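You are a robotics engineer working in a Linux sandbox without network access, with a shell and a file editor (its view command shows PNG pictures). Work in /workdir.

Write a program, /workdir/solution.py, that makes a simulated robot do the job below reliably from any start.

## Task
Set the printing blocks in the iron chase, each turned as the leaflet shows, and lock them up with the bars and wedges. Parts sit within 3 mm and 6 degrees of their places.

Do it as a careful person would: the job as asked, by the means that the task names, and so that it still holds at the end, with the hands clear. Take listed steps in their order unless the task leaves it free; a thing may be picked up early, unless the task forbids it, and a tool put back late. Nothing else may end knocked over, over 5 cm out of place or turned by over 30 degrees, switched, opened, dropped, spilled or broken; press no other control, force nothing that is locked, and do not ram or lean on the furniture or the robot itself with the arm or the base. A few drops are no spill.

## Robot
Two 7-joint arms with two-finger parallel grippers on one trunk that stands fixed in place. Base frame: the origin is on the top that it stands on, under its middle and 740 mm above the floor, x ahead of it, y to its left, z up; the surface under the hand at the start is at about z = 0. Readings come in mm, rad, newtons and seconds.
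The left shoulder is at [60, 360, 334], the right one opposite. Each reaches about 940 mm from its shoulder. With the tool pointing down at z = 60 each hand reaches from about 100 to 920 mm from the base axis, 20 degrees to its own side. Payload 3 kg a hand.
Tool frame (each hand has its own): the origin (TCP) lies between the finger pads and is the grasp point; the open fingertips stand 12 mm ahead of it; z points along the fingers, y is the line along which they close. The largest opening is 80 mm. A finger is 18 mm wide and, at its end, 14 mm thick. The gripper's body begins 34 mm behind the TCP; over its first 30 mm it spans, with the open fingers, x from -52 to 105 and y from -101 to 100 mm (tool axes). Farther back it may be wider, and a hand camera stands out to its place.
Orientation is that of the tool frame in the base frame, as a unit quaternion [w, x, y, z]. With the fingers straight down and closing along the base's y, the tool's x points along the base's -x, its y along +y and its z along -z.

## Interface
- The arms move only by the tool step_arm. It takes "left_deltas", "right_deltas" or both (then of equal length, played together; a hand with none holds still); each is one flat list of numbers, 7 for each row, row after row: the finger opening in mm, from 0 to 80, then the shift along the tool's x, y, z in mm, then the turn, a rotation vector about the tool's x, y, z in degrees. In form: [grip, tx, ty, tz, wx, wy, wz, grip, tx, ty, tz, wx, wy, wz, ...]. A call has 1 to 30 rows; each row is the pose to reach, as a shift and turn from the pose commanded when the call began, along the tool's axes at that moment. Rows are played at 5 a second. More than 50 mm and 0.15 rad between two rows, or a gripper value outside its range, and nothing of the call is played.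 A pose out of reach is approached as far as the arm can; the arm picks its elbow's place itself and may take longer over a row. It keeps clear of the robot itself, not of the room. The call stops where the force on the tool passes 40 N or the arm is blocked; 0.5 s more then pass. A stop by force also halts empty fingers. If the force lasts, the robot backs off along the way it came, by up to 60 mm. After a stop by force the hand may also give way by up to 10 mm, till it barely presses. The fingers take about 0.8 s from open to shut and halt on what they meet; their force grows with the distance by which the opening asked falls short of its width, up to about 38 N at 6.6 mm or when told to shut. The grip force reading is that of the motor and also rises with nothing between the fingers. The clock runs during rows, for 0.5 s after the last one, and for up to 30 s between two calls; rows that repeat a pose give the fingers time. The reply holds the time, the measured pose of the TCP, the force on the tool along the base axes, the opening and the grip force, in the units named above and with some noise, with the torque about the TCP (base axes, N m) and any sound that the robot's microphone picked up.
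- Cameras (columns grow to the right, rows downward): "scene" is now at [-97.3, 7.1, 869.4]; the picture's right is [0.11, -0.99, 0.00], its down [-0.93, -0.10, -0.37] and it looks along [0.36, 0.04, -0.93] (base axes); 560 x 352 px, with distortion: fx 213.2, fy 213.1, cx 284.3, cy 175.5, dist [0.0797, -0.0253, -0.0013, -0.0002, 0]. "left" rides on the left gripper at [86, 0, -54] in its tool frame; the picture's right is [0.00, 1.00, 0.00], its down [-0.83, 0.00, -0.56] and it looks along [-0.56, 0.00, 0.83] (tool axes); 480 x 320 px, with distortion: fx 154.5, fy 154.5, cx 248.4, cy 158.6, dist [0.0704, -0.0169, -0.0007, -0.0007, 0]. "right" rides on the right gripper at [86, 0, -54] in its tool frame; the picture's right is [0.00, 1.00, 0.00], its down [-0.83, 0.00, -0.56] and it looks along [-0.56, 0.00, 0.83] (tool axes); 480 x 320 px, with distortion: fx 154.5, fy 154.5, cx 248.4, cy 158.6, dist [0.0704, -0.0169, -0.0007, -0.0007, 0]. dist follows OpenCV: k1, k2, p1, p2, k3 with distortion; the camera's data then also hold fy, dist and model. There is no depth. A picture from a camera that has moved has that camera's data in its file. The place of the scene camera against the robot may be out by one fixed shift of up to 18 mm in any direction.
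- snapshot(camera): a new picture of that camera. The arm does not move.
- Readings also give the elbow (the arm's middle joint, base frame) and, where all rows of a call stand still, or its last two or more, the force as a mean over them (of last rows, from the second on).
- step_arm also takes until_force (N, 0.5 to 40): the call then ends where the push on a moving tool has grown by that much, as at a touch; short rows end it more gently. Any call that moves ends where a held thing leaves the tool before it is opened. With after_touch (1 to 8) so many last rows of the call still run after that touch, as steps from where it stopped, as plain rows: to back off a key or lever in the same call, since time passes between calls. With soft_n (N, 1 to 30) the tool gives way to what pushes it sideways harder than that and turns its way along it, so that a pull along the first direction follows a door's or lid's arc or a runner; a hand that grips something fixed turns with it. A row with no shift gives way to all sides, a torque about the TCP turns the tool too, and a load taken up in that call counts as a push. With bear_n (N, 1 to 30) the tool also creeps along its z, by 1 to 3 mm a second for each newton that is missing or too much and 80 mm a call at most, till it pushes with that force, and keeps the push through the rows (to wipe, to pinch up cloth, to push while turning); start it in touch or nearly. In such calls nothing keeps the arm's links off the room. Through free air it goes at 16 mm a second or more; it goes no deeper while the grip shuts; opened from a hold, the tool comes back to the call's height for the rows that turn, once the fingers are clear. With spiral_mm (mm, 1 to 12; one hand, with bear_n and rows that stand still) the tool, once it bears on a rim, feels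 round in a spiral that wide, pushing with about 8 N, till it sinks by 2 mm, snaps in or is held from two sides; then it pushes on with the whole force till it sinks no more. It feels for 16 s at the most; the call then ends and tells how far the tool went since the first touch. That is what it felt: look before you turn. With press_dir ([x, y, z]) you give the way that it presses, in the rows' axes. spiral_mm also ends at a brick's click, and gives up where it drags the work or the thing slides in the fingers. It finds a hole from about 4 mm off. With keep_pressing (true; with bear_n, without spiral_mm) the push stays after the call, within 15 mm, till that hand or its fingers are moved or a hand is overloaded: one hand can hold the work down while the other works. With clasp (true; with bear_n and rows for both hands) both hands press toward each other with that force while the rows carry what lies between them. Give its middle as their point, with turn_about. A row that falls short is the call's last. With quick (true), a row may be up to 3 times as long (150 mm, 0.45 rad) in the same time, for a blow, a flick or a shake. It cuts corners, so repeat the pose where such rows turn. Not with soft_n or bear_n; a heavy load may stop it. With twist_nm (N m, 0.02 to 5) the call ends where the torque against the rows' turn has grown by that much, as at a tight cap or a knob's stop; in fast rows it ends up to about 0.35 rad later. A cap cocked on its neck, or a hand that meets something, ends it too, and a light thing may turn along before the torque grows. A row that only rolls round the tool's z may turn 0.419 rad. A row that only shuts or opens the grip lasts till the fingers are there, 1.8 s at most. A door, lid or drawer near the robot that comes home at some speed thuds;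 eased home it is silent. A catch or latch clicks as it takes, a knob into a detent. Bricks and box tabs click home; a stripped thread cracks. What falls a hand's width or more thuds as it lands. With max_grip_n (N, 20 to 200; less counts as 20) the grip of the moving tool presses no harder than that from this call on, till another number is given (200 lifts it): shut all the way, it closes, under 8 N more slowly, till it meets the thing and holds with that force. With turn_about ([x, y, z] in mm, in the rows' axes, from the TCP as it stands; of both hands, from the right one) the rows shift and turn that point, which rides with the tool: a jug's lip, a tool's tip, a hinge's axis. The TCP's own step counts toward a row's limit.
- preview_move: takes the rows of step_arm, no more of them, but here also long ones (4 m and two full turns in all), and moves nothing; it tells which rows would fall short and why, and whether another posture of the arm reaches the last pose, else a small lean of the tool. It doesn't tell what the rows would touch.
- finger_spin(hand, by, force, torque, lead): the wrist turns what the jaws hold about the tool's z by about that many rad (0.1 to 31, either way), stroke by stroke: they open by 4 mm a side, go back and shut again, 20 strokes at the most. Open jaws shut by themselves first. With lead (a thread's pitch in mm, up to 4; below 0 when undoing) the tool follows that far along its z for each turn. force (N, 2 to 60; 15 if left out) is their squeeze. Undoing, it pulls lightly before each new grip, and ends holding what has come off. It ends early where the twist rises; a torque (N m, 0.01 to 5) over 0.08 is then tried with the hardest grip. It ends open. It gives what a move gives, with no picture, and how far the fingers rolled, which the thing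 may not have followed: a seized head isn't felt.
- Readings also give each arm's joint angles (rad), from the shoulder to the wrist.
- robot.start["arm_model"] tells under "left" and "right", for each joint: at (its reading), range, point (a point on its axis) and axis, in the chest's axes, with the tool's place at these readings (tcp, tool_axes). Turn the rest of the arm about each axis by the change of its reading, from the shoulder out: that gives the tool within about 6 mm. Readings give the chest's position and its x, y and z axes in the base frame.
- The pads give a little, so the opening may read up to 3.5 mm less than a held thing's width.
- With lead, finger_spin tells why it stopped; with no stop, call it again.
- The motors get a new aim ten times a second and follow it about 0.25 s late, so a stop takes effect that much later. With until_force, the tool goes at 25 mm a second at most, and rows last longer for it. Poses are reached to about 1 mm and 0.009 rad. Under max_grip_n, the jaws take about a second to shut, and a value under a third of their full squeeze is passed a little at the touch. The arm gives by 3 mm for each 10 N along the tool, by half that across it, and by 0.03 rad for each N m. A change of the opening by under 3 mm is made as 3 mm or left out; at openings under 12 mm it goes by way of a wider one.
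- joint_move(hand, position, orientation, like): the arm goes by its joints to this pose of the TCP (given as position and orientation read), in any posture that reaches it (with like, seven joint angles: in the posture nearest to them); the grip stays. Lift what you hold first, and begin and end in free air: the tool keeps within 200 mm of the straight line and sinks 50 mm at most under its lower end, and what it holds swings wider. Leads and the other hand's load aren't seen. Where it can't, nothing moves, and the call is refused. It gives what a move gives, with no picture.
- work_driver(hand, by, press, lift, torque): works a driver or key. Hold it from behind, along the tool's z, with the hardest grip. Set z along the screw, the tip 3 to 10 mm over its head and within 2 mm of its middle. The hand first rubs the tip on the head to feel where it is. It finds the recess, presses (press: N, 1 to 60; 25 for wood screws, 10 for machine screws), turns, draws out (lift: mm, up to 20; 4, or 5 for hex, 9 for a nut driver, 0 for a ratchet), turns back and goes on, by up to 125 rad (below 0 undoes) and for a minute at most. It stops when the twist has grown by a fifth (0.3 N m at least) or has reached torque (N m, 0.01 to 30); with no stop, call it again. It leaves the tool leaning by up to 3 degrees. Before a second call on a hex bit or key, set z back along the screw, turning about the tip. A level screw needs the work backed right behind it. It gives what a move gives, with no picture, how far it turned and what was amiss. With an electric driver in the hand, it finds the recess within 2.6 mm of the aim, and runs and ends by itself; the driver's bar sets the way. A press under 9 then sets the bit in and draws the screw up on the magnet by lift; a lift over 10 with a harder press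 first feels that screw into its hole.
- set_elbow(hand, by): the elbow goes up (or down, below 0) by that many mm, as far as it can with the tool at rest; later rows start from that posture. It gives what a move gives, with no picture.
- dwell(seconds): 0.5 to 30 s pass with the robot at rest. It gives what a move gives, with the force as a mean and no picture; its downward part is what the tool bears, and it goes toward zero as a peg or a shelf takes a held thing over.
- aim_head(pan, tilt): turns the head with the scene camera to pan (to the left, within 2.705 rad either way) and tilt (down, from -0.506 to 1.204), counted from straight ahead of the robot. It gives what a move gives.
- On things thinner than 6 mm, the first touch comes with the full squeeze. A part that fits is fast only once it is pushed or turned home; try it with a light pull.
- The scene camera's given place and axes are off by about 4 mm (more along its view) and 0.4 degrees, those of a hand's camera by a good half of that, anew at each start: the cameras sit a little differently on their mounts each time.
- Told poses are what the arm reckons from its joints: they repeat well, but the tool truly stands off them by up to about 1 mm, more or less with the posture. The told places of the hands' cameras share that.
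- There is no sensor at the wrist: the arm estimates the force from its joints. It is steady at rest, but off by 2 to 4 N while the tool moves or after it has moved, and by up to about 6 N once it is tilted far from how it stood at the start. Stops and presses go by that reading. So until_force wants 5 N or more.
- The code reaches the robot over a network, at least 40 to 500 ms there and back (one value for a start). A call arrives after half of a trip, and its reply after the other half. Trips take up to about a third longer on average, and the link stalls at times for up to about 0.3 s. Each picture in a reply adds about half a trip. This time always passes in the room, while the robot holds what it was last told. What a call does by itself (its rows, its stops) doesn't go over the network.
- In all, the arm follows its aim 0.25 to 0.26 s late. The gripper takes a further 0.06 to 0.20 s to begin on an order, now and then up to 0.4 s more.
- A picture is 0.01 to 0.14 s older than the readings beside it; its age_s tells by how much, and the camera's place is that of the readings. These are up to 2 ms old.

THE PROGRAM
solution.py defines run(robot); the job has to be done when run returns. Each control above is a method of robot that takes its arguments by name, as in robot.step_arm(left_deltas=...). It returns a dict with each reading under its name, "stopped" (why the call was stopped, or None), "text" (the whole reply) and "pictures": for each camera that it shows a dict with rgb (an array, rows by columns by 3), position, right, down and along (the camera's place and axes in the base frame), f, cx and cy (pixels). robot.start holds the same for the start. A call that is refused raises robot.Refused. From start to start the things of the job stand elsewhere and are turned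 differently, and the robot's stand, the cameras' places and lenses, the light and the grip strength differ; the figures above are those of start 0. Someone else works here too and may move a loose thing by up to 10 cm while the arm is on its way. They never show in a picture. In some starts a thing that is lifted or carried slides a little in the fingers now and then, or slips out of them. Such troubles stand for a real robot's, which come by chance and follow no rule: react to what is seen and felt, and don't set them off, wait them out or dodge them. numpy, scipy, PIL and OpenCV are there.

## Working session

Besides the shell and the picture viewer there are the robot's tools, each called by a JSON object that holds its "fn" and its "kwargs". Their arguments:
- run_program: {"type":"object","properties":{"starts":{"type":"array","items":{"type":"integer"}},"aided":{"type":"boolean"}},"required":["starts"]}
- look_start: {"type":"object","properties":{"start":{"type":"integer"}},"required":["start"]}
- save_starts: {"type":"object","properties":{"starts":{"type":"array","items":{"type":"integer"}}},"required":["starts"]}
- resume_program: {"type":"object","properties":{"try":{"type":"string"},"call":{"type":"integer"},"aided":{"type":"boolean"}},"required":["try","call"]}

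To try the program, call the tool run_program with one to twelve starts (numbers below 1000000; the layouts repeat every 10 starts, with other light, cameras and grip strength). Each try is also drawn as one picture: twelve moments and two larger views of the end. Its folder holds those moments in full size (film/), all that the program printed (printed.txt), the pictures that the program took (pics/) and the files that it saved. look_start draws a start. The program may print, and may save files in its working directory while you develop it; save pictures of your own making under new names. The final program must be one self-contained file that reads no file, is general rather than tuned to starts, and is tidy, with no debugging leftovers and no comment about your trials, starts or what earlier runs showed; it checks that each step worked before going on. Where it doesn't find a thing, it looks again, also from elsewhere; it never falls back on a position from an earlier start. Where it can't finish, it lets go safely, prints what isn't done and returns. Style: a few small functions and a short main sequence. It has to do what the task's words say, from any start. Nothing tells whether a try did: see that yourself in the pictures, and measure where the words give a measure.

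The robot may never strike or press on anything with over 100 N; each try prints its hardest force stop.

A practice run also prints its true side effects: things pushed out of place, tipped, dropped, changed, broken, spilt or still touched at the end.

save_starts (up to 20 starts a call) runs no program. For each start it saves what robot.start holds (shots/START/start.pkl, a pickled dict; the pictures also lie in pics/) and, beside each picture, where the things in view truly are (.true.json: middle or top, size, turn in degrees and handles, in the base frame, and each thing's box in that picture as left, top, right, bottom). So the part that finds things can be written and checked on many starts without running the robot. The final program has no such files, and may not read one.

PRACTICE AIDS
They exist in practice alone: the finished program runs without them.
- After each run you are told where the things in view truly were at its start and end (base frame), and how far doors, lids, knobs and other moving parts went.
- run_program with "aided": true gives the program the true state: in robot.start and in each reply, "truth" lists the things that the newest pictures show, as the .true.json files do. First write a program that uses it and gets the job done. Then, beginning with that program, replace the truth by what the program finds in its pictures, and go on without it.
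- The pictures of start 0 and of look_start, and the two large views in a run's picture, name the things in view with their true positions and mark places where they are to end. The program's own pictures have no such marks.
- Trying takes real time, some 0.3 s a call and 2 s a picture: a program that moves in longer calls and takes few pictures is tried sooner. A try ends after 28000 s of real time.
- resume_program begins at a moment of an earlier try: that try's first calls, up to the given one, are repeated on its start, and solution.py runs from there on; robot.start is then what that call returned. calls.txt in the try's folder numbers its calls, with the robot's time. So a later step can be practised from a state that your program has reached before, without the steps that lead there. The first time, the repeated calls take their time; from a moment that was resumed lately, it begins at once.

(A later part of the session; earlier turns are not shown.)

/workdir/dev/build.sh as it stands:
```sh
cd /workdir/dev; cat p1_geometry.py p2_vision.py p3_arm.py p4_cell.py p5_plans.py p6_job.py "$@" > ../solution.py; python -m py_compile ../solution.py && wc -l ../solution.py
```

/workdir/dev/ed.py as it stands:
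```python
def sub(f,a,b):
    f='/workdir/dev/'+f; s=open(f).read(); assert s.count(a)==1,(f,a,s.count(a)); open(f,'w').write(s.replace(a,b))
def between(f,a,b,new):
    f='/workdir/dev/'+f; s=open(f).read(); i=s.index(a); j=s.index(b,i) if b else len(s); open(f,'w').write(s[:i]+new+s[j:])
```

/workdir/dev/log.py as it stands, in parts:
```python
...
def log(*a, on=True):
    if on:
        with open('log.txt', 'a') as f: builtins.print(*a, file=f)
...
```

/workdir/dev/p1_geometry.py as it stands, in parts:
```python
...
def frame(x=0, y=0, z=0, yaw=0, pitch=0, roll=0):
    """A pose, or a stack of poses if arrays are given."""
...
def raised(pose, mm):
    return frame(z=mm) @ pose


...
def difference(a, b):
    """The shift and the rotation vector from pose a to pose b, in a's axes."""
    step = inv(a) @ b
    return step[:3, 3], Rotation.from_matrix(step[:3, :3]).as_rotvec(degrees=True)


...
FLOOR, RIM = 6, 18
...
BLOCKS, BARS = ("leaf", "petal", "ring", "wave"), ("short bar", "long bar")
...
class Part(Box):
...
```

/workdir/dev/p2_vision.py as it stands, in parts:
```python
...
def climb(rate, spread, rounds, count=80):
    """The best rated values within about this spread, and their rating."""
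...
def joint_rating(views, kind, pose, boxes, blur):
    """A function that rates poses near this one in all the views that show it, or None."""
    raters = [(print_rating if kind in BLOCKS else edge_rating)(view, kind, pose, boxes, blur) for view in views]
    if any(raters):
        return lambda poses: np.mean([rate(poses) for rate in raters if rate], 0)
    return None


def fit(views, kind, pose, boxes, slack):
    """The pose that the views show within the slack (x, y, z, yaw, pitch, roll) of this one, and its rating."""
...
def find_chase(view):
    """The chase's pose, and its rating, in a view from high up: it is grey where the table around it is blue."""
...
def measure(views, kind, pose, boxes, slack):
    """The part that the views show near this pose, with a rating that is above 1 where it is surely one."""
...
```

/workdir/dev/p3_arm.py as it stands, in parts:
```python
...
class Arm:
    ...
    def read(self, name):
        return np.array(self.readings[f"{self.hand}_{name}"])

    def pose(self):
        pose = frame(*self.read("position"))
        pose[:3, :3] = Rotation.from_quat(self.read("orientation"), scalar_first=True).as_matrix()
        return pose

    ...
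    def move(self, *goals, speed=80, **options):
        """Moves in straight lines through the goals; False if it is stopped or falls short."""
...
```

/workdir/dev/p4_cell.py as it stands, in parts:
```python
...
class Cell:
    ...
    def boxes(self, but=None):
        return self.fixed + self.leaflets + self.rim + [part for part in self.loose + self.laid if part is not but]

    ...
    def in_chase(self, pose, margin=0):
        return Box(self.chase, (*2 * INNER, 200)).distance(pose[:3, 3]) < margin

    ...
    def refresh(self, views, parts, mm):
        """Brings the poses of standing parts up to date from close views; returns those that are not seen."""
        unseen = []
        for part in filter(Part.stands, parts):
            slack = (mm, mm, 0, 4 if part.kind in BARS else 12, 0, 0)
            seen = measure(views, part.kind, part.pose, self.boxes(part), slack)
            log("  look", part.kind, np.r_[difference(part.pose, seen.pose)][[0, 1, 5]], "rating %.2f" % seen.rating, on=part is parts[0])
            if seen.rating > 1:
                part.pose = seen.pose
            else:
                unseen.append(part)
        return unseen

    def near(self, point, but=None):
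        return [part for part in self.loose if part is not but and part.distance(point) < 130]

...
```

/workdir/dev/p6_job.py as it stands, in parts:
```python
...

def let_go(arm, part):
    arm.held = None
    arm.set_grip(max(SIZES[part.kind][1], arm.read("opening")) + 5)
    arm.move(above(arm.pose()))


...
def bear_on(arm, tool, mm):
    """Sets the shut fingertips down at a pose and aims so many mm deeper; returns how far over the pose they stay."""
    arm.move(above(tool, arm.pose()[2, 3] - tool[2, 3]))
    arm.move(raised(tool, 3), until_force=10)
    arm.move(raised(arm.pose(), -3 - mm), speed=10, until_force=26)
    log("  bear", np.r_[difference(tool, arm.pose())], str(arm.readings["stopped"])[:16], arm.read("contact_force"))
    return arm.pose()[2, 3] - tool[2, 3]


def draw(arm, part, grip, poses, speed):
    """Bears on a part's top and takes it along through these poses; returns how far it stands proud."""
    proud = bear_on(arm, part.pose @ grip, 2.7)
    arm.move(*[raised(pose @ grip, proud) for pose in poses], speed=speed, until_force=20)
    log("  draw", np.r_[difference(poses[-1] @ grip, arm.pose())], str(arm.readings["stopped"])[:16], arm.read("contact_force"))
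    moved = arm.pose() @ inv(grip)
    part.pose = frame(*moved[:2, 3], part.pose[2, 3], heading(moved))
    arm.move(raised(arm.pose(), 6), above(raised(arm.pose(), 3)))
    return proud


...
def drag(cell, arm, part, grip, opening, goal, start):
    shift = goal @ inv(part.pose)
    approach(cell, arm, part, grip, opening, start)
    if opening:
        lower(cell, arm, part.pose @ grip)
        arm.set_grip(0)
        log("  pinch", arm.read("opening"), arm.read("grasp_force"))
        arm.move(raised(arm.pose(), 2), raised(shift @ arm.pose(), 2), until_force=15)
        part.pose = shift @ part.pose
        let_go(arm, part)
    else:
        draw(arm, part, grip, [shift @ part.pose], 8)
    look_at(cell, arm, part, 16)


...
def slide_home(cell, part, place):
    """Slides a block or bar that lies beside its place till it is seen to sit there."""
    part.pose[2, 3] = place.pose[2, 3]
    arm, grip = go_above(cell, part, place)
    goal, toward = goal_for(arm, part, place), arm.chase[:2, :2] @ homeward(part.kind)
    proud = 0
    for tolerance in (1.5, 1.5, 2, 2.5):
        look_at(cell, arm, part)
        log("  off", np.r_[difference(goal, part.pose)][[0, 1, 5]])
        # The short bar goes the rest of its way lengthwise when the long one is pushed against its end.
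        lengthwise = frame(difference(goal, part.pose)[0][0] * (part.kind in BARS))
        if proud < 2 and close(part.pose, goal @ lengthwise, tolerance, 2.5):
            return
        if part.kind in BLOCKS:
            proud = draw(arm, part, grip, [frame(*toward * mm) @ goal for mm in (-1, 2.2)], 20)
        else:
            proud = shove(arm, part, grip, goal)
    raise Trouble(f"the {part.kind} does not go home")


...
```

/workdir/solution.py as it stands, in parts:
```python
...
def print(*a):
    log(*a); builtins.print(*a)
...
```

```bash
cd /workdir; ls runs/031_start12 runs/031_start12/film | grep -v -E "^(view|state)" | head -30; for s in 12 16 18 19 21 24; do echo "== $s"; grep -E "Trying|!!|closely|inspect|wall|Drag|shove" runs/031_start$s/log.txt | cut -c1-150 | head -24; done
```

```text
runs/031_start12:
calls.txt
film
film.png
log.txt
pics
printed.txt
solution.py

runs/031_start12/film:
00_0s.png
01_38s.png
02_65s.png
03_121s.png
04_174s.png
05_220s.png
06_308s.png
07_381s.png
08_533s.png
09_735s.png
10_816s.png
11_940s.png
== 12
Trying again: the left arm finds no way.
inspect wave [ 0.  0. -0.] 0.00
inspect wave [ 0.  0. -0.] 0.00
inspect wave [-0.  0. -0.] 0.00
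inspect wave [ 0.  0. -0.] 0.00
Drag left short bar [ 321.6 -106.2] -> [ 321.6 -176.2   19.3] tilt 0 0 roll 0 t 662.2
  closely short bar 4 [ 321.8 -176.4] -> [ 325.4 -106.8   13. ] tilt 0 rating 2.33 t 710.4
  shove [ 0.3 -0.  -0.4  0.1  0.2  0.1] None [ 0.1 -7.5  0.9]
  wall at 0.45878249704944096 stopped in row 8 [ 0.1 -0.4  0. ]
Drag left long bar [233.9 -10.1] -> [163.9 -10.1  19.3] tilt 30 30 roll 0 t 755.0
  closely long bar 4 [163.9 -10.1] -> [234.8 -10.7  13. ] tilt 0 rating 2.37 t 792.7
  shove [ 0.2 -0.6 -0.8 -0.5 -0.2 -0.1] None [-1.5 -1.   1.2]
inspect wave [ 0.  0. -0.] 0.00
inspect wave [ 0.  0. -0.] 0.00
inspect wave [-0.  0. -0.] 0.00
inspect wave [ 0.  0. -0.] 0.00
inspect short bar [ 0.  0. -0.] 0.00
inspect long bar [ 0.  0. -0.] 0.00
inspect short bar [ 0.  0. -0.] 0.00
inspect wave [ 0.  0. -0.] 0.00
inspect wave [ 0.  0. -0.] 0.00
inspect wave [-0.  0. -0.] 0.00
inspect wave [ 0.  0. -0.] 0.00
inspect short bar [ 0.  0. -0.] 0.00
== 16
   !! 359.7 stopped in row 7 (right hand): the force on the tool passed its limit at 40 N (the readings are from after the
   !! 458.6 stopped in row 7 (right hand): the force on the tool passed its limit at 48 N (the readings are from after the
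inspect leaf [-0.2 -2.7  0.1] 1.35
inspect wave [0. 0. 0.] 0.00
inspect wave [0. 0. 0.] 0.00
inspect wave [-0.  0.  0.] 0.00
inspect wave [0. 0. 0.] 0.00
inspect leaf [ 0.3 -2.3 -0.2] 1.38
inspect wave [0. 0. 0.] 0.00
inspect wave [0. 0. 0.] 0.00
inspect wave [-0.  0.  0.] 0.00
inspect wave [0. 0. 0.] 0.00
Drag left short bar [ 320.5 -105.4] -> [ 320.5 -175.4   19.3] tilt 0 0 roll 0 t 697.1
  closely short bar 4 [ 321.2 -175.6] -> [ 320.  -105.6   13. ] tilt 0 rating 2.28 t 745.3
  shove [-0.1 -0.1 -1.5 -0.  -0.2 -0.5] None [-0.7 -2.1 -0.5]
Trying again: a short bar is not where it was.
  closely short bar 4 [326.5 -86.8] -> [426.6 -24.9  47.7] tilt 3 rating 0.34 t 787.7
  wall at 1.4374735870143454 stopped in row 9 [ 0.   0.4 -2.2]
Drag left long bar [232.9  -9.1] -> [137.6  45.9  19.3] tilt 45 45 roll 0 t 825.7
  closely long bar 4 [137.6  45.9] -> [232.5 -10.1  13. ] tilt 0 rating 2.49 t 872.8
  shove [ 0.2 -0.2 -0.5  0.1 -0.  -0.3] None [-5.9  1.  -0.2]
inspect wave [0. 0. 0.] 0.00
inspect wave [0. 0. 0.] 0.00
inspect wave [-0.  0.  0.] 0.00
== 18
inspect wave [ 0.  0. -0.] 0.00
inspect wave [ 0.  0. -0.] 0.00
inspect wave [ 0.  0. -0.] 0.00
inspect wave [ 0.  0. -0.] 0.00
Drag right short bar [320.3  93.7] -> [320.3  23.7  19.3] tilt 0 0 roll 0 t 783.8
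  closely short bar 4 [320.2  24.4] -> [323.8  96.3  13. ] tilt 0 rating 2.32 t 828.6
   !! 844.5 stopped in row 3 (left hand): the force on the tool passed its limit at 48 N (the readings are from after the 
  shove [-1.3 -1.  -2.9 -0.1 -0.1  0. ] None [ 0.8 -2.1 -0.2]
Trying again: a short bar is not where it was.
  closely short bar 4 [326.1 115.5] -> [323.6  96.   13. ] tilt 0 rating 2.35 t 878.4
  shove [ 0.5  0.1 -1.3 -0.1  0.4  0. ] None [-0.5 -8.9  1.4]
Trying again: there is no room to get at the long bar this way.
  wall at 0.2941990168834714 stopped in row 8 [ 0.3 -2.2  1.4]
Drag left long bar [233. 188.] -> [163.  188.   19.3] tilt 15 15 roll 0 t 976.8
  closely long bar 4 [163. 188.] -> [233.6 189.2  13. ] tilt 0 rating 2.20 t 1034.7
  shove [-0.7  0.1 -0.4 -0.1 -0.1 -0.2] None [-2.4  0.8  1.3]
inspect wave [ 0.  0. -0.] 0.00
inspect wave [ 0.  0. -0.] 0.00
inspect wave [ 0.  0. -0.] 0.00
inspect wave [ 0.  0. -0.] 0.00
inspect short bar [ 0.  0. -0.] 0.00
inspect long bar [ 0.  0. -0.] 0.00
inspect short bar [-0.  0. -0.] 0.00
inspect wave [ 0.  0. -0.] 0.00
== 19
Trying again: the left arm finds no way.
inspect wave [-0.  0.  0.] 0.00
inspect wave [-0.  0.  0.] 0.00
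inspect wave [-0.  0.  0.] 0.00
inspect wave [0. 0. 0.] 0.00
inspect wave [-0.9 -1.5 -0. ] 1.40
Drag right short bar [320.9  95. ] -> [320.9  25.   19.3] tilt 0 0 roll 0 t 636.4
  closely short bar 4 [321.1  24.5] -> [277.1  93.6  17.4] tilt 5 rating 0.60 t 675.2
  shove [ 0.5 -0.2 -2.1  0.   0.2 -0.2] None [-1.7 -6.5 -0.2]
  wall at 1.4909588718755913 stopped in row 9 [-1.1  2.3  1.2]
Drag right long bar [233.5 188.9] -> [178.5  93.7  19.3] tilt 0 0 roll 0 t 759.7
  closely long bar 4 [178.3  93.9] -> [233.6 171.9  15. ] tilt 1 rating 0.76 t 816.8
  shove [-0.   0.4 -1.4 -0.1 -0.  -0.2] None [-6.9  0.7  2.2]
inspect wave [-0.  0.  0.] 0.00
inspect wave [-0.  0.  0.] 0.00
inspect wave [-0.  0.  0.] 0.00
inspect wave [0. 0. 0.] 0.00
inspect short bar [0. 0. 0.] 0.00
inspect long bar [0. 0. 0.] 0.00
inspect short bar [ 0.  0. -0.] 0.00
Drag right wedge [167.1 244.4] -> [132.5 224.4  12.5] tilt 30 30 roll 0 t 919.4
inspect wave [-0.  0.  0.] 0.00
inspect wave [-0.  0.  0.] 0.00
inspect wave [-0.  0.  0.] 0.00
== 21
   !! 159.0 stopped in row 3 (left hand): the force on the tool passed its limit at 40 N (the readings are from after the 
Trying again: a leaf is not where it was.
  closely leaf 4 [373.8 180.9] -> [364.9 160.4  20. ] tilt 0 rating 1.32 t 185.7
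inspect wave [-0.  0.  0.] 0.00
inspect wave [0. 0. 0.] 0.00
inspect wave [0. 0. 0.] 0.00
inspect wave [-0.  0.  0.] 0.00
Drag left short bar [320.1  -5. ] -> [320.1 -75.   19.3] tilt 0 0 roll 0 t 784.1
  closely short bar 4 [320.3 -75.2] -> [318.2  -5.4  13. ] tilt 0 rating 2.25 t 828.8
  shove [ 0.2  0.  -1.8 -0.   0.2 -0. ] None [ 0.4 -4.  -2.3]
  wall at 3.0363725736701674 stopped in row 1 [-0.3  2.6 -1. ]
Drag left long bar [233.5  87.9] -> [178.5 183.1  19.3] tilt 15 15 roll 0 t 880.0
  closely long bar 4 [178.5 183.1] -> [231.6  88.7  15.2] tilt 1 rating 1.37 t 931.8
  closely long bar 4 [231.6  88.7] -> [231.5  90.1  13. ] tilt 0 rating 2.46 t 967.7
  shove [-0.7  0.3 -0.9  0.1  0.3  0.2] None [-2.9  0.1  0. ]
inspect wave [-0.  0.  0.] 0.00
inspect wave [0. 0. 0.] 0.00
inspect wave [0. 0. 0.] 0.00
inspect wave [-0.  0.  0.] 0.00
inspect short bar [0. 0. 0.] 0.00
inspect long bar [-0.  0. -0.] 0.00
inspect short bar [0. 0. 0.] 0.00
Drag left wedge [93.6 22.5] -> [113.6 -12.2  12.5] tilt 58 58 roll 0 t 1117.5
inspect wave [-0.  0.  0.] 0.00
== 24
Trying again: a leaf slipped out of the fingers.
  closely leaf 4 [362.7 277.7] -> [360.8 263.2  29.2] tilt 90 rating 1.52 t 126.7
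  closely leaf 4 [280.  -50.4] -> [280.5 -45.   14. ] tilt 0 rating 1.37 t 175.9
Trying again: a petal slipped out of the fingers.
  closely petal 4 [252.7 505.2] -> [243.2 477.8  14. ] tilt 0 rating 1.29 t 408.9
Trying again: a petal is not where it was.
  closely petal 4 [243.2 477.8] -> [310.8 519.1  14. ] tilt 0 rating 1.32 t 520.7
   !! 610.2 stopped in row 7 (left hand): the force on the tool passed its limit at 40 N (the readings are from after the 
Drag right wave [175.9 279.6] -> [140.9 218.9  14. ] tilt 45 45 roll 0 t 749.1
inspect wave [0. 0. 0.] 0.00
inspect wave [0. 0. 0.] 0.00
inspect wave [0. 0. 0.] 0.00
inspect wave [0. 0. 0.] 0.00
Drag right short bar [321.4  94.5] -> [321.4  24.5  19.3] tilt 0 0 roll 0 t 916.4
  closely short bar 4 [322.1  24.8] -> [320.2  93.8  13. ] tilt 0 rating 2.11 t 962.3
   !! 976.0 stopped in row 3 (left hand): the force on the tool passed its limit at 40 N (the readings are from after the 
  shove [-1.  -0.5 -3.7 -0.   0.2 -0.1] None [-0.8  0.4 -0.7]
Trying again: a short bar is not where it was.
  closely short bar 4 [326.7 113.2] -> [321.8  94.1  13. ] tilt 0 rating 2.16 t 1005.6
  shove [-0.4  0.3 -0.6  0.2 -0.1 -0.4] None [-1.1 -3.2  1.5]
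Trying again: a long bar slipped out of the fingers.
  closely long bar 4 [267.6 -20.8] -> [236.7 -20.4   7. ] tilt 0 rating 1.95 t 1083.3
  wall at 2.6925507078353874 stopped in row 1 [-2.1 -0.1  3. ]
Drag left long bar [234.9 188.1] -> [164.9 188.1  19.3] tilt 15 15 roll 0 t 1115.4
```

View /workdir/runs/031_start24/film.png

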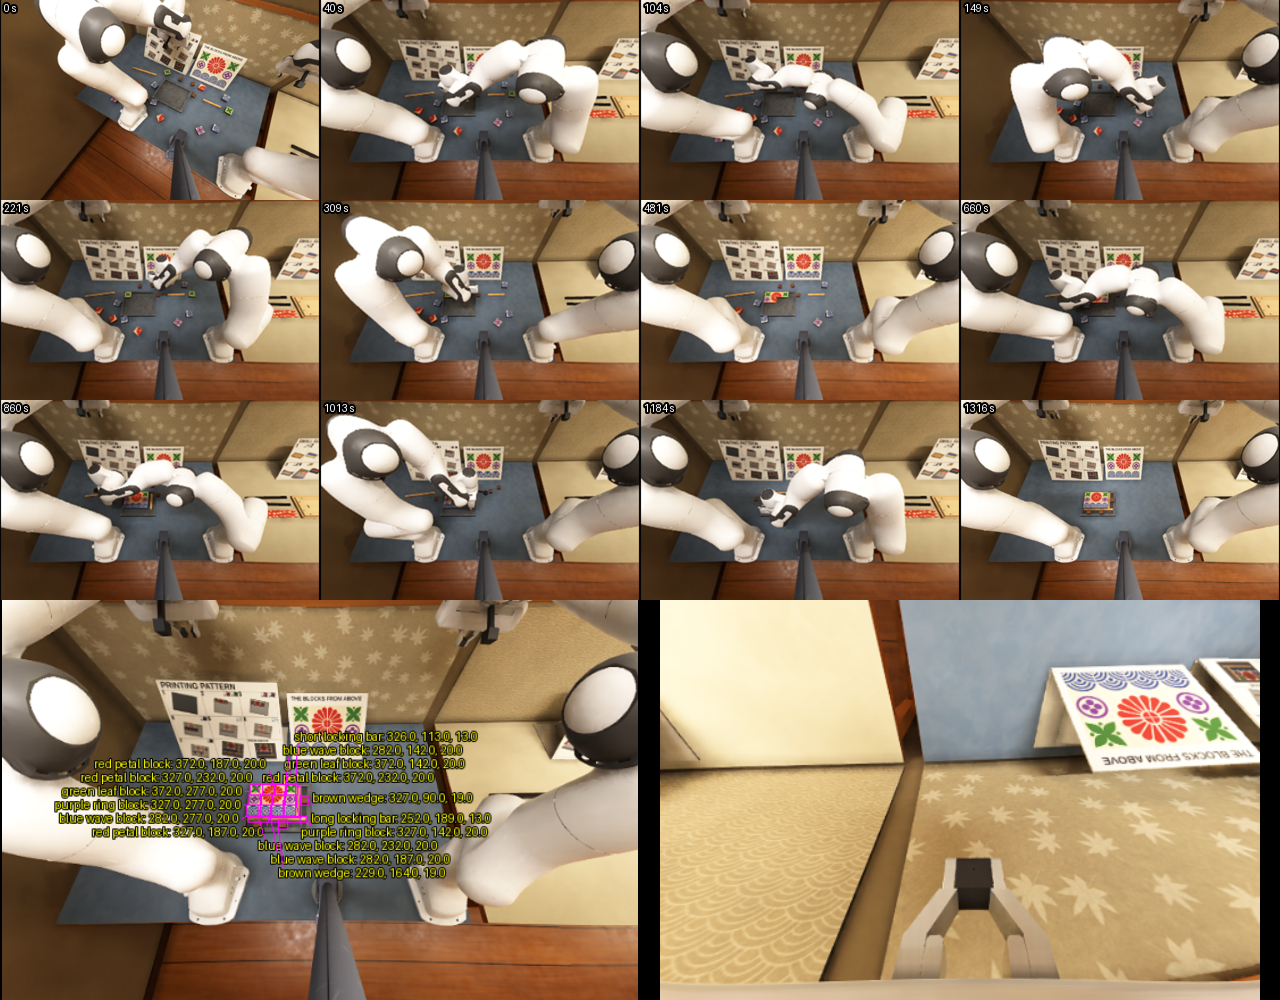

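```bash
cd /workdir; grep -B6 -A6 "!! 844.5" runs/031_start18/log.txt | cut -c1-170; grep -B8 -A6 "!! 159.0" runs/031_start21/log.txt | cut -c1-170;  grep -B4 -A3 "!! 976.0" runs/031_start24/log.txt | cut -c1-170; head -3 runs/031_start18/calls.txt | cut -c1-200; awk '$0 ~ / 84[0-9]\.[0-9]/' runs/031_start18/calls.txt | cut -c1-220 | head; grep -B12 -A3 "Trying again: a short bar" runs/031_start16/log.txt | cut -c1-170
```

```text
Drag right short bar [320.3  93.7] -> [320.3  23.7  19.3] tilt 0 0 roll 0 t 783.8
  bear [ 0.3 -0.5  3.1 -0.1  0.2 -0.2] None [1.2 0.6 0. ]
  draw [-0.  -0.6  3.1  0.3 -0.1 -0.2] None [1.5 1.2 0.2]
  closely short bar 4 [320.2  24.4] -> [323.8  96.3  13. ] tilt 0 rating 2.32 t 828.6
  look short bar [-0.1  0.5 -0. ] rating 2.15
  off [ 2.2 18.3  0.1]
   !! 844.5 stopped in row 3 (left hand): the force on the tool passed its limit at 48 N (the readings are from after the 
  bear [-0.4 -0.3 -0.2 -0.1 -0.1  0.1] stopped in row 3 [-1.   0.  -0.2]
  shove [-1.3 -1.  -2.9 -0.1 -0.1  0. ] None [ 0.8 -2.1 -0.2]
  look short bar [-3.1 -6.2  0.3] rating 0.00
Trying again: a short bar is not where it was.
  closely short bar 4 [326.1 115.5] -> [323.6  96.   13. ] tilt 0 rating 2.35 t 878.4
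  look short bar [-0.2  0.3 -0.4] rating 2.07
  lower [ 0.2 -0.8 -0.5  0.  -0.5  0. ] None
Carry left leaf [ 130. -155.] -> [365.5 159.7  20. ] tilt 0 0 roll 0 t 126.5
  look leaf [-0.8 -0.2  0. ] rating 1.34
  lower [-0.3 -0.   0.   0.1 -0.2  0.2] None
  grip 44.3 39.1
  lower [ 0.3  0.1 -0.3  0.   0.   0. ] None
  look leaf [ 0.3 -0.1 -0.1] rating 1.35
  off [-18.2   5.9  -0.1]
   !! 159.0 stopped in row 3 (left hand): the force on the tool passed its limit at 40 N (the readings are from after the 
  bear [-0.2  0.4 -0.4 -0.   0.  -0.1] stopped in row 3 [ 1.5  1.6 -1.3]
  draw [-0.1  0.5 -0.4 -0.   0.  -0.1] None [ 1.1  0.3 -0.1]
  look leaf [-1.8  9.   0.2] rating 0.53
Trying again: a leaf is not where it was.
  look ring [ 0.   0.4 -1. ] rating 1.37
  closely leaf 4 [373.8 180.9] -> [364.9 160.4  20. ] tilt 0 rating 1.32 t 185.7
  look wedge [-1.8  0.8  0.1] rating 1.64
  closely short bar 4 [322.1  24.8] -> [320.2  93.8  13. ] tilt 0 rating 2.11 t 962.3
  look short bar [0.3 0.3 0.6] rating 2.20
  off [ -6.3 -18.1   0.2]
   !! 976.0 stopped in row 3 (left hand): the force on the tool passed its limit at 40 N (the readings are from after the 
  bear [-0.6  0.6 -0.4 -0.   0.2  0.2] stopped in row 3 [-0.2  0.8  0.4]
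  shove [-1.  -0.5 -3.7 -0.   0.2 -0.1] None [-0.8  0.4 -0.7]
  look short bar [-0.9 -1.6 -9.4] rating 0.00
1 1.3 s step_arm
2 2.9 s step_arm
3 4.5 s aim_head
415 840.1 s step_arm
416 842.8 s step_arm
417 844.5 s step_arm
418 845.7 s step_arm
419 849.0 s step_arm
  grip 29.1 36.0
  lower [ 0.1  0.   0.4 -0.4  0.2  0.2] None
Drag left short bar [ 320.5 -105.4] -> [ 320.5 -175.4   19.3] tilt 0 0 roll 0 t 697.1
  bear [ 0.5 -0.3  2.5 -0.1  0.1 -0.2] None [-0.7  3.2  1.6]
  draw [ 0.7  0.2  2.2 -0.1  0.1  0.3] None [-0.4  3.6 -1.2]
  look wedge [-0.1 -2.  -2.2] rating 1.81
  closely short bar 4 [ 321.2 -175.6] -> [ 320.  -105.6   13. ] tilt 0 rating 2.28 t 745.3
  look short bar [ 0.2 -0.2  0.3] rating 2.43
  off [ -6.3 -18.9   2.4]
  bear [ 0.2  0.3 -0.5 -0.   0.2  0.4] None [-0.5  0.1  4.8]
  shove [-0.1 -0.1 -1.5 -0.  -0.2 -0.5] None [-0.7 -2.1 -0.5]
  look short bar [-3.7 11.9 -1.8] rating 0.00
Trying again: a short bar is not where it was.
  closely short bar 4 [326.5 -86.8] -> [426.6 -24.9  47.7] tilt 3 rating 0.34 t 787.7
  look short bar [-0.4 -1.6 -1.1] rating 1.83
  off [ 6.  -0.5  0.1]
```

```bash
cd /workdir; grep -B7 -A5 "finds no way" runs/031_start12/log.txt runs/031_start19/log.txt | cut -c1-170; grep -B3 -A6 "no room" runs/031_start18/log.txt | cut -c1-170; grep -h "stopped in row" runs/031_*/log.txt | grep -v "wall\|!!" | cut -c1-100 | awk '{print $1}' | sort | uniq -c; grep -h -A2 "wedge.*19.*tilt\|Carry.*wedge" runs/031_*/log.txt | head -0; grep -h "bear" runs/031_*/log.txt | grep "stopped" | head -24
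```

```text
runs/031_start12/log.txt-  look wave [-1.4  0.3 -0.4] rating 1.39
runs/031_start12/log.txt-  off [ -7.4 -18.2  -0.4]
runs/031_start12/log.txt-  bear [-0.5  0.5  0.  -0.  -0.1 -0.2] None [-1.  -2.6  6.2]
runs/031_start12/log.txt-  draw [ 0.4 -0.3 -0.1 -0.  -0.1  0.3] stopped in row 7 [-0.8 -1.4  3.8]
runs/031_start12/log.txt-  look wave [-3.1 -3.2  0.2] rating 1.39
runs/031_start12/log.txt-  off [-0.6 -0.7 -0.2]
runs/031_start12/log.txt-Carry left wave [  0.2 203.8] -> [130.  164.9  14. ] tilt 45 45 roll 0 t 518.2
runs/031_start12/log.txt:Trying again: the left arm finds no way.
runs/031_start12/log.txt-Carry left wave [  0.2 203.8] -> [130.  164.9  14. ] tilt 45 45 roll 0 t 524.5
runs/031_start12/log.txt-  look wave [-1.6 -0.9 -1.1] rating 1.42
runs/031_start12/log.txt-  lower [ 0.5  0.8  0.2 -0.  -0.1 -0.1] None
runs/031_start12/log.txt-  grip 44.6 26.9
runs/031_start12/log.txt-  lower [ 0.3 -0.3 -0.1  0.3 -0.1 -0.4] None
--
runs/031_start19/log.txt-  look wave [-0.8 -1.1 -0.1] rating 1.38
runs/031_start19/log.txt-  off [-0.8 -0.3 -0.1]
runs/031_start19/log.txt-Carry left wave [ 64.8 490.6] -> [340.  574.9  14. ] tilt 53 53 roll 0 t 517.5
runs/031_start19/log.txt-  look wave [-1.1  0.7 -1. ] rating 1.40
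runs/031_start19/log.txt-  lower [-0.2  0.2 -0.2  0.2  0.3  0.2] None
runs/031_start19/log.txt-  grip 44.2 35.8
runs/031_start19/log.txt-  lower [-0.6  0.4 -1.   0.1 -0.   0.1] None
runs/031_start19/log.txt:Trying again: the left arm finds no way.
runs/031_start19/log.txt-Carry left wave [ 64.1 491.6] -> [340.  574.9  14. ] tilt 53 53 roll 0 t 550.6
runs/031_start19/log.txt-  look wave [-0.7  0.8  0.3] rating 1.40
runs/031_start19/log.txt-  lower [ 0.2  0.1 -0.2  0.3 -0.  -0. ] None
runs/031_start19/log.txt-  grip 44.4 35.9
runs/031_start19/log.txt-  lower [-0.  -0.2 -1.  -0.   0.1  0.1] None
  off [1.4 0.8 0.3]
Carry right long bar [372.7 454.8] -> [445.   48.7   7. ] tilt 0 0 roll 0 t 898.9
  look long bar [ 4.9 -1.1  0.8] rating 2.14
Trying again: there is no room to get at the long bar this way.
Carry left long bar [373.8 459.7] -> [445.   48.7   7. ] tilt 0 0 roll 0 t 914.8
  look long bar [-5.  -0.1 -0.4] rating 2.38
  lower [-0.5  0.1  0.2  0.1  0.1 -0.2] None
  grip 13.1 28.5
  lower [ 0.3 -0.1  0.3 -0.2  0.   0.3] None
Carry right long bar [445.   48.7] -> [233.  188.5  19.3] tilt 0 0 roll 0 t 948.5
      8 bear
     11 draw
     11 lower
  bear [-0.5 -0.2  0.  -0.2  0.  -0.2] stopped in row 6 [-1.3 -0.3  2.5]
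  bear [ 0.3  0.4 -0.3 -0.1 -0.1  0.1] stopped in row 6 [-4.8  8.2 17.9]
  bear [-0.4 -0.3 -0.2 -0.1 -0.1  0.1] stopped in row 3 [-1.   0.  -0.2]
  bear [-0.2 -0.7 -0.1  0.1  0.2  0.3] stopped in row 6 [ 0.5 -0.6  1.3]
  bear [-0.4 -0.4 -0.7  0.  -0.2 -0.1] stopped in row 6 [-1.8 -1.   4.1]
  bear [-0.2  0.4 -0.4 -0.   0.  -0.1] stopped in row 3 [ 1.5  1.6 -1.3]
  bear [-0.5 -1.  -0.4 -0.1 -0.1  0. ] stopped in row 6 [ 1.   0.8 -0.9]
  bear [-0.6  0.6 -0.4 -0.   0.2  0.2] stopped in row 3 [-0.2  0.8  0.4]
```

```bash
cd /workdir/dev; cat > /tmp/e.py <<'E'
from ed import *
sub('p6_job.py','''    let_go(arm, part)
    part.pose = goal.copy()
''','''    let_go(arm, part)
    part.pose = goal.copy()
    if part.kind in BARS and cell.in_chase(goal):
        part.pose[2, 3] = FLOOR + part.half[2]
''')
sub('p6_job.py','''    arm.move(raised(arm.pose(), -3 - mm), speed=10, until_force=26)
''','''    aim = raised(arm.pose(), -3 - mm)
    for _ in range(3):
        arm.move(aim, speed=6, until_force=26)
        if "limit" not in str(arm.readings["stopped"]):
            break
''')
sub('p6_job.py','''def draw(arm, part, grip, poses, speed):''','''def draw(arm, part, grip, poses):''')
sub('p6_job.py','''for pose in poses], speed=speed, until_force=20)''','''for pose in poses], speed=10, until_force=20)''')
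sub('p6_job.py','''[shift @ part.pose], 8)''','''[shift @ part.pose])''')
sub('p6_job.py','''for mm in (-1, 2.2)], 20)''','''for mm in (-1, 2.2)])''')
sub('p6_job.py','''    part.pose[2, 3] = place.pose[2, 3]
    arm, grip = go_above''','''    arm, grip = go_above''')
between('p4_cell.py','''        for part in filter(Part.stands, parts):''','''    def near(''','''        for part in filter(Part.stands, parts):
            for slack in ((mm, mm, 0, 4 if part.kind in BARS else 12, 0, 0), (5, 2, 0, 2, 0, 0)):
                seen = measure(views, part.kind, part.pose, self.boxes(part), slack)
                log("  look", part.kind, np.r_[difference(part.pose, seen.pose)][[0, 1, 5]], "rating %.2f" % seen.rating, on=part is parts[0])
                if seen.rating > 1:
                    part.pose = seen.pose
                    break
            else:
                unseen.append(part)
        return unseen

''')
E
PYTHONPATH=. python /tmp/e.py; sh build.sh log.py; grep -n "def fit" -A14 p2_vision.py | head -20; grep -h "stopped in row [0-9]* ([a-z]* hand): [a-z ]*" -o ../runs/0*/log.txt | sort | uniq -c | head; grep -rh "until\|grown\|touch" ../runs/00[5-9]*/printed.txt | cut -c1-200 | head -3
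```

```text
1576 ../solution.py
186:def fit(views, kind, pose, boxes, slack):
187-    """The pose that the views show within the slack (x, y, z, yaw, pitch, roll) of this one, and its rating."""
188-    rating, slack = 0, np.array(slack, float)
189-    rounds, count = (14, 90) if slack.all() else (6, 42) if kind in BLOCKS else (9, 80)
190-    for blur, spread, pull in ((2.0, slack, .04 / slack[0]), (1.0, np.minimum(slack, 2.5), 0)):
191-        rate = joint_rating(views, kind, pose, boxes, blur)
192-        if not rate:
193-            return pose, 0
194-        best, rating = climb(lambda tries: rate(pose @ frame(*tries.T)) - pull * np.hypot(*tries.T[:2]),
195-                             spread, rounds, count)
196-        pose = pose @ frame(*best)
197-    return pose, rating
198-
199-
200-def find_chase(view):
      3 stopped in row 3 (left hand): the force on the tool passed its limit at 
      3 stopped in row 3 (right hand): the force on the tool passed its limit at 
      1 stopped in row 4 (right hand): the force on the tool passed its limit at 
      1 stopped in row 5 (right hand): the force on the tool passed its limit at 
      1 stopped in row 7 (left hand): the force on the tool passed its limit at 
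      4 stopped in row 7 (right hand): the force on the tool passed its limit at 
      1 stopped in row 8 (right hand): the force on the tool passed its limit at 
```

```bash
cd /workdir/dev; cat > /tmp/e.py <<'E'
from ed import *
sub('p6_job.py','''    """Slides a block or bar that lies beside its place till it is seen to sit there."""
''','''    """Slides a block or bar that lies beside its place till it is seen to sit there."""
    part.pose[2, 3] = place.pose[2, 3]
''')
between('p2_vision.py','def fit(','def find_chase(','''def fit(views, kind, pose, boxes, slack):
    """The pose that the views show within the slack (x, y, yaw) of this one, and its rating."""
    def moved(values):
        return pose @ frame(values[..., 0], values[..., 1], 0, values[..., 2])
    rounds, count = (6, 42) if kind in BLOCKS else (9, 80)
    for blur, spread, pull in ((2.0, slack, .04 / slack[0]), (1.0, np.minimum(slack, 2.5), 0)):
        rate = joint_rating(views, kind, pose, boxes, blur)
        if not rate:
            return pose, 0
        best, rating = climb(lambda tries: rate(moved(tries)) - pull * np.hypot(*tries.T[:2]), spread, rounds, count)
        pose = moved(best)
    return pose, rating


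''')
import re
for f in ('p2_vision.py','p4_cell.py','p6_job.py'):
    s=open(f).read()
    s,n=re.subn(r'\((\w+), (\w+), 0, (\d+|4 if part.kind in BARS else 12), 0, 0\)',r'(\1, \2, \3)',s); print(f,n)
    open(f,'w').write(s)
E
PYTHONPATH=. python /tmp/e.py; cat > final.sh <<'E'
cd /workdir/dev; cat p1_geometry.py p2_vision.py p3_arm.py p4_cell.py p5_plans.py p6_job.py | grep -v -E '^\s*log\(|debug_view\(' > ../solution.py; python -m py_compile ../solution.py && wc -l ../solution.py
E
sh final.sh; grep -n -E "measure\(|fit\(" ../solution.py | cut -c1-160; awk 'length>120{print FILENAME":"FNR": "length": "$0}' ../solution.py
python - <<'E'
import ast,re
s=open('/workdir/solution.py').read(); t=ast.parse(s)
names=[n.name for n in ast.walk(t) if isinstance(n,(ast.FunctionDef,ast.ClassDef))]+[x.id for n in t.body if isinstance(n,ast.Assign) for tg in n.targets for x in ast.walk(tg) if isinstance(x,ast.Name)]
print([n for n in names if len(re.findall(r'\b'+n+r'\b',s))<2])
for f in ast.walk(t):
    if isinstance(f,ast.FunctionDef):
        used={n.id for n in ast.walk(f) if isinstance(n,ast.Name) and isinstance(n.ctx,ast.Load)}
        un=[a.arg for a in f.args.args if a.arg not in used and a.arg!='self']+[n.id for n in ast.walk(f) if isinstance(n,ast.Name) and isinstance(n.ctx,ast.Store) and n.id not in used and n.id!='_']
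        if un: print(f.name,un)
print(sorted([(f.end_lineno-f.lineno+1,f.name) for f in ast.walk(t) if isinstance(f,ast.FunctionDef)])[-8:], len([1 for f in ast.walk(t) if isinstance(f,ast.FunctionDef)]))
E
```

```text
p2_vision.py 3
p4_cell.py 4
p6_job.py 1
1530 ../solution.py
360:def fit(views, kind, pose, boxes, slack):
382:    return fit([view], "chase", frame(x, y), (), (4, 4, 6))
467:def measure(views, kind, pose, boxes, slack):
469:    pose, rating = fit(views, kind, pose, boxes, slack)
482:        parts = [measure([view], kind, pose, boxes, (5, 5, 10)) for pose in guesses]
560:    return max((measure(views, kind, pose, boxes, (3, 3, 4)) for pose in poses), key=lambda part: part.rating)
942:                part.pose = fit([view], part.kind, raised(part.pose, FLOOR), self.boxes(), (5, 5, 3))[0]
953:                seen = measure(views, part.kind, part.pose, self.boxes(part), slack)
1003:    return view.sees(top, boxes).all() and measure([view], part.kind, part.pose, boxes, (6, 6, 5)).rating < .7
1501:    seen = measure([view], part.kind, goal, cell.boxes(part), (3, 3, 4))
../solution.py:125: 125: SIZES = {"short bar": (134, 14, 14), "long bar": (218, 14, 14), "wedge": (30, 30, 25), **dict.fromkeys(BLOCKS, (45, 45, 28))}
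../solution.py:278: 121:     return lambda poses: detail(np.log(view.colours(view.pixels(apply(poses, points)), blur - .6)[..., 1] + 10)) @ wanted
../solution.py:488: 122:     """A picture of how much of a kind's hue a view shows; where known parts lie, it may be theirs and counts for less."""
../solution.py:494: 123:         cv2.fillConvexPoly(alike if .5 < HUES[part.kind] / HUES[kind] < 2 else known, cv2.convexHull(np.int32(corners)), 1)
../solution.py:526: 121:     poses = frame(*centres.T, RNG.uniform(0, 360, count), pitch) @ (frame() if kind in BARS else frame(roll=roll) @ over)
../solution.py:580: 122: # The camera's place, and the gripper's body, its rear box and its camera as balls (x, y, z, radius), in the tool's frame.
../solution.py:1020: 131:         q = next((q for q in (cell.posture(arm, [pose], finger_balls(80), cell.boxes()) for pose in poses) if q is not None), None)
../solution.py:1194: 124:     """Grips on a fallen part, each with a pose on the table that is rolled by this angle from face up; roomy ones first."""
../solution.py:1419: 121:     """Takes the nearest hand that can work a part into its place above it; returns the arm and the tool's pose on it."""
../solution.py:1506: 121:     """Looks at the laid parts from above, from one side after another; those not seen at their places count as loose."""
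['run']
hides ['eye', 'margin']
[(17, 'solve'), (18, '__init__'), (18, 'swing'), (19, 'edge_rating'), (20, 'advance'), (21, 'survey'), (22, 'find_fallen'), (32, 'find_route')] 159
```

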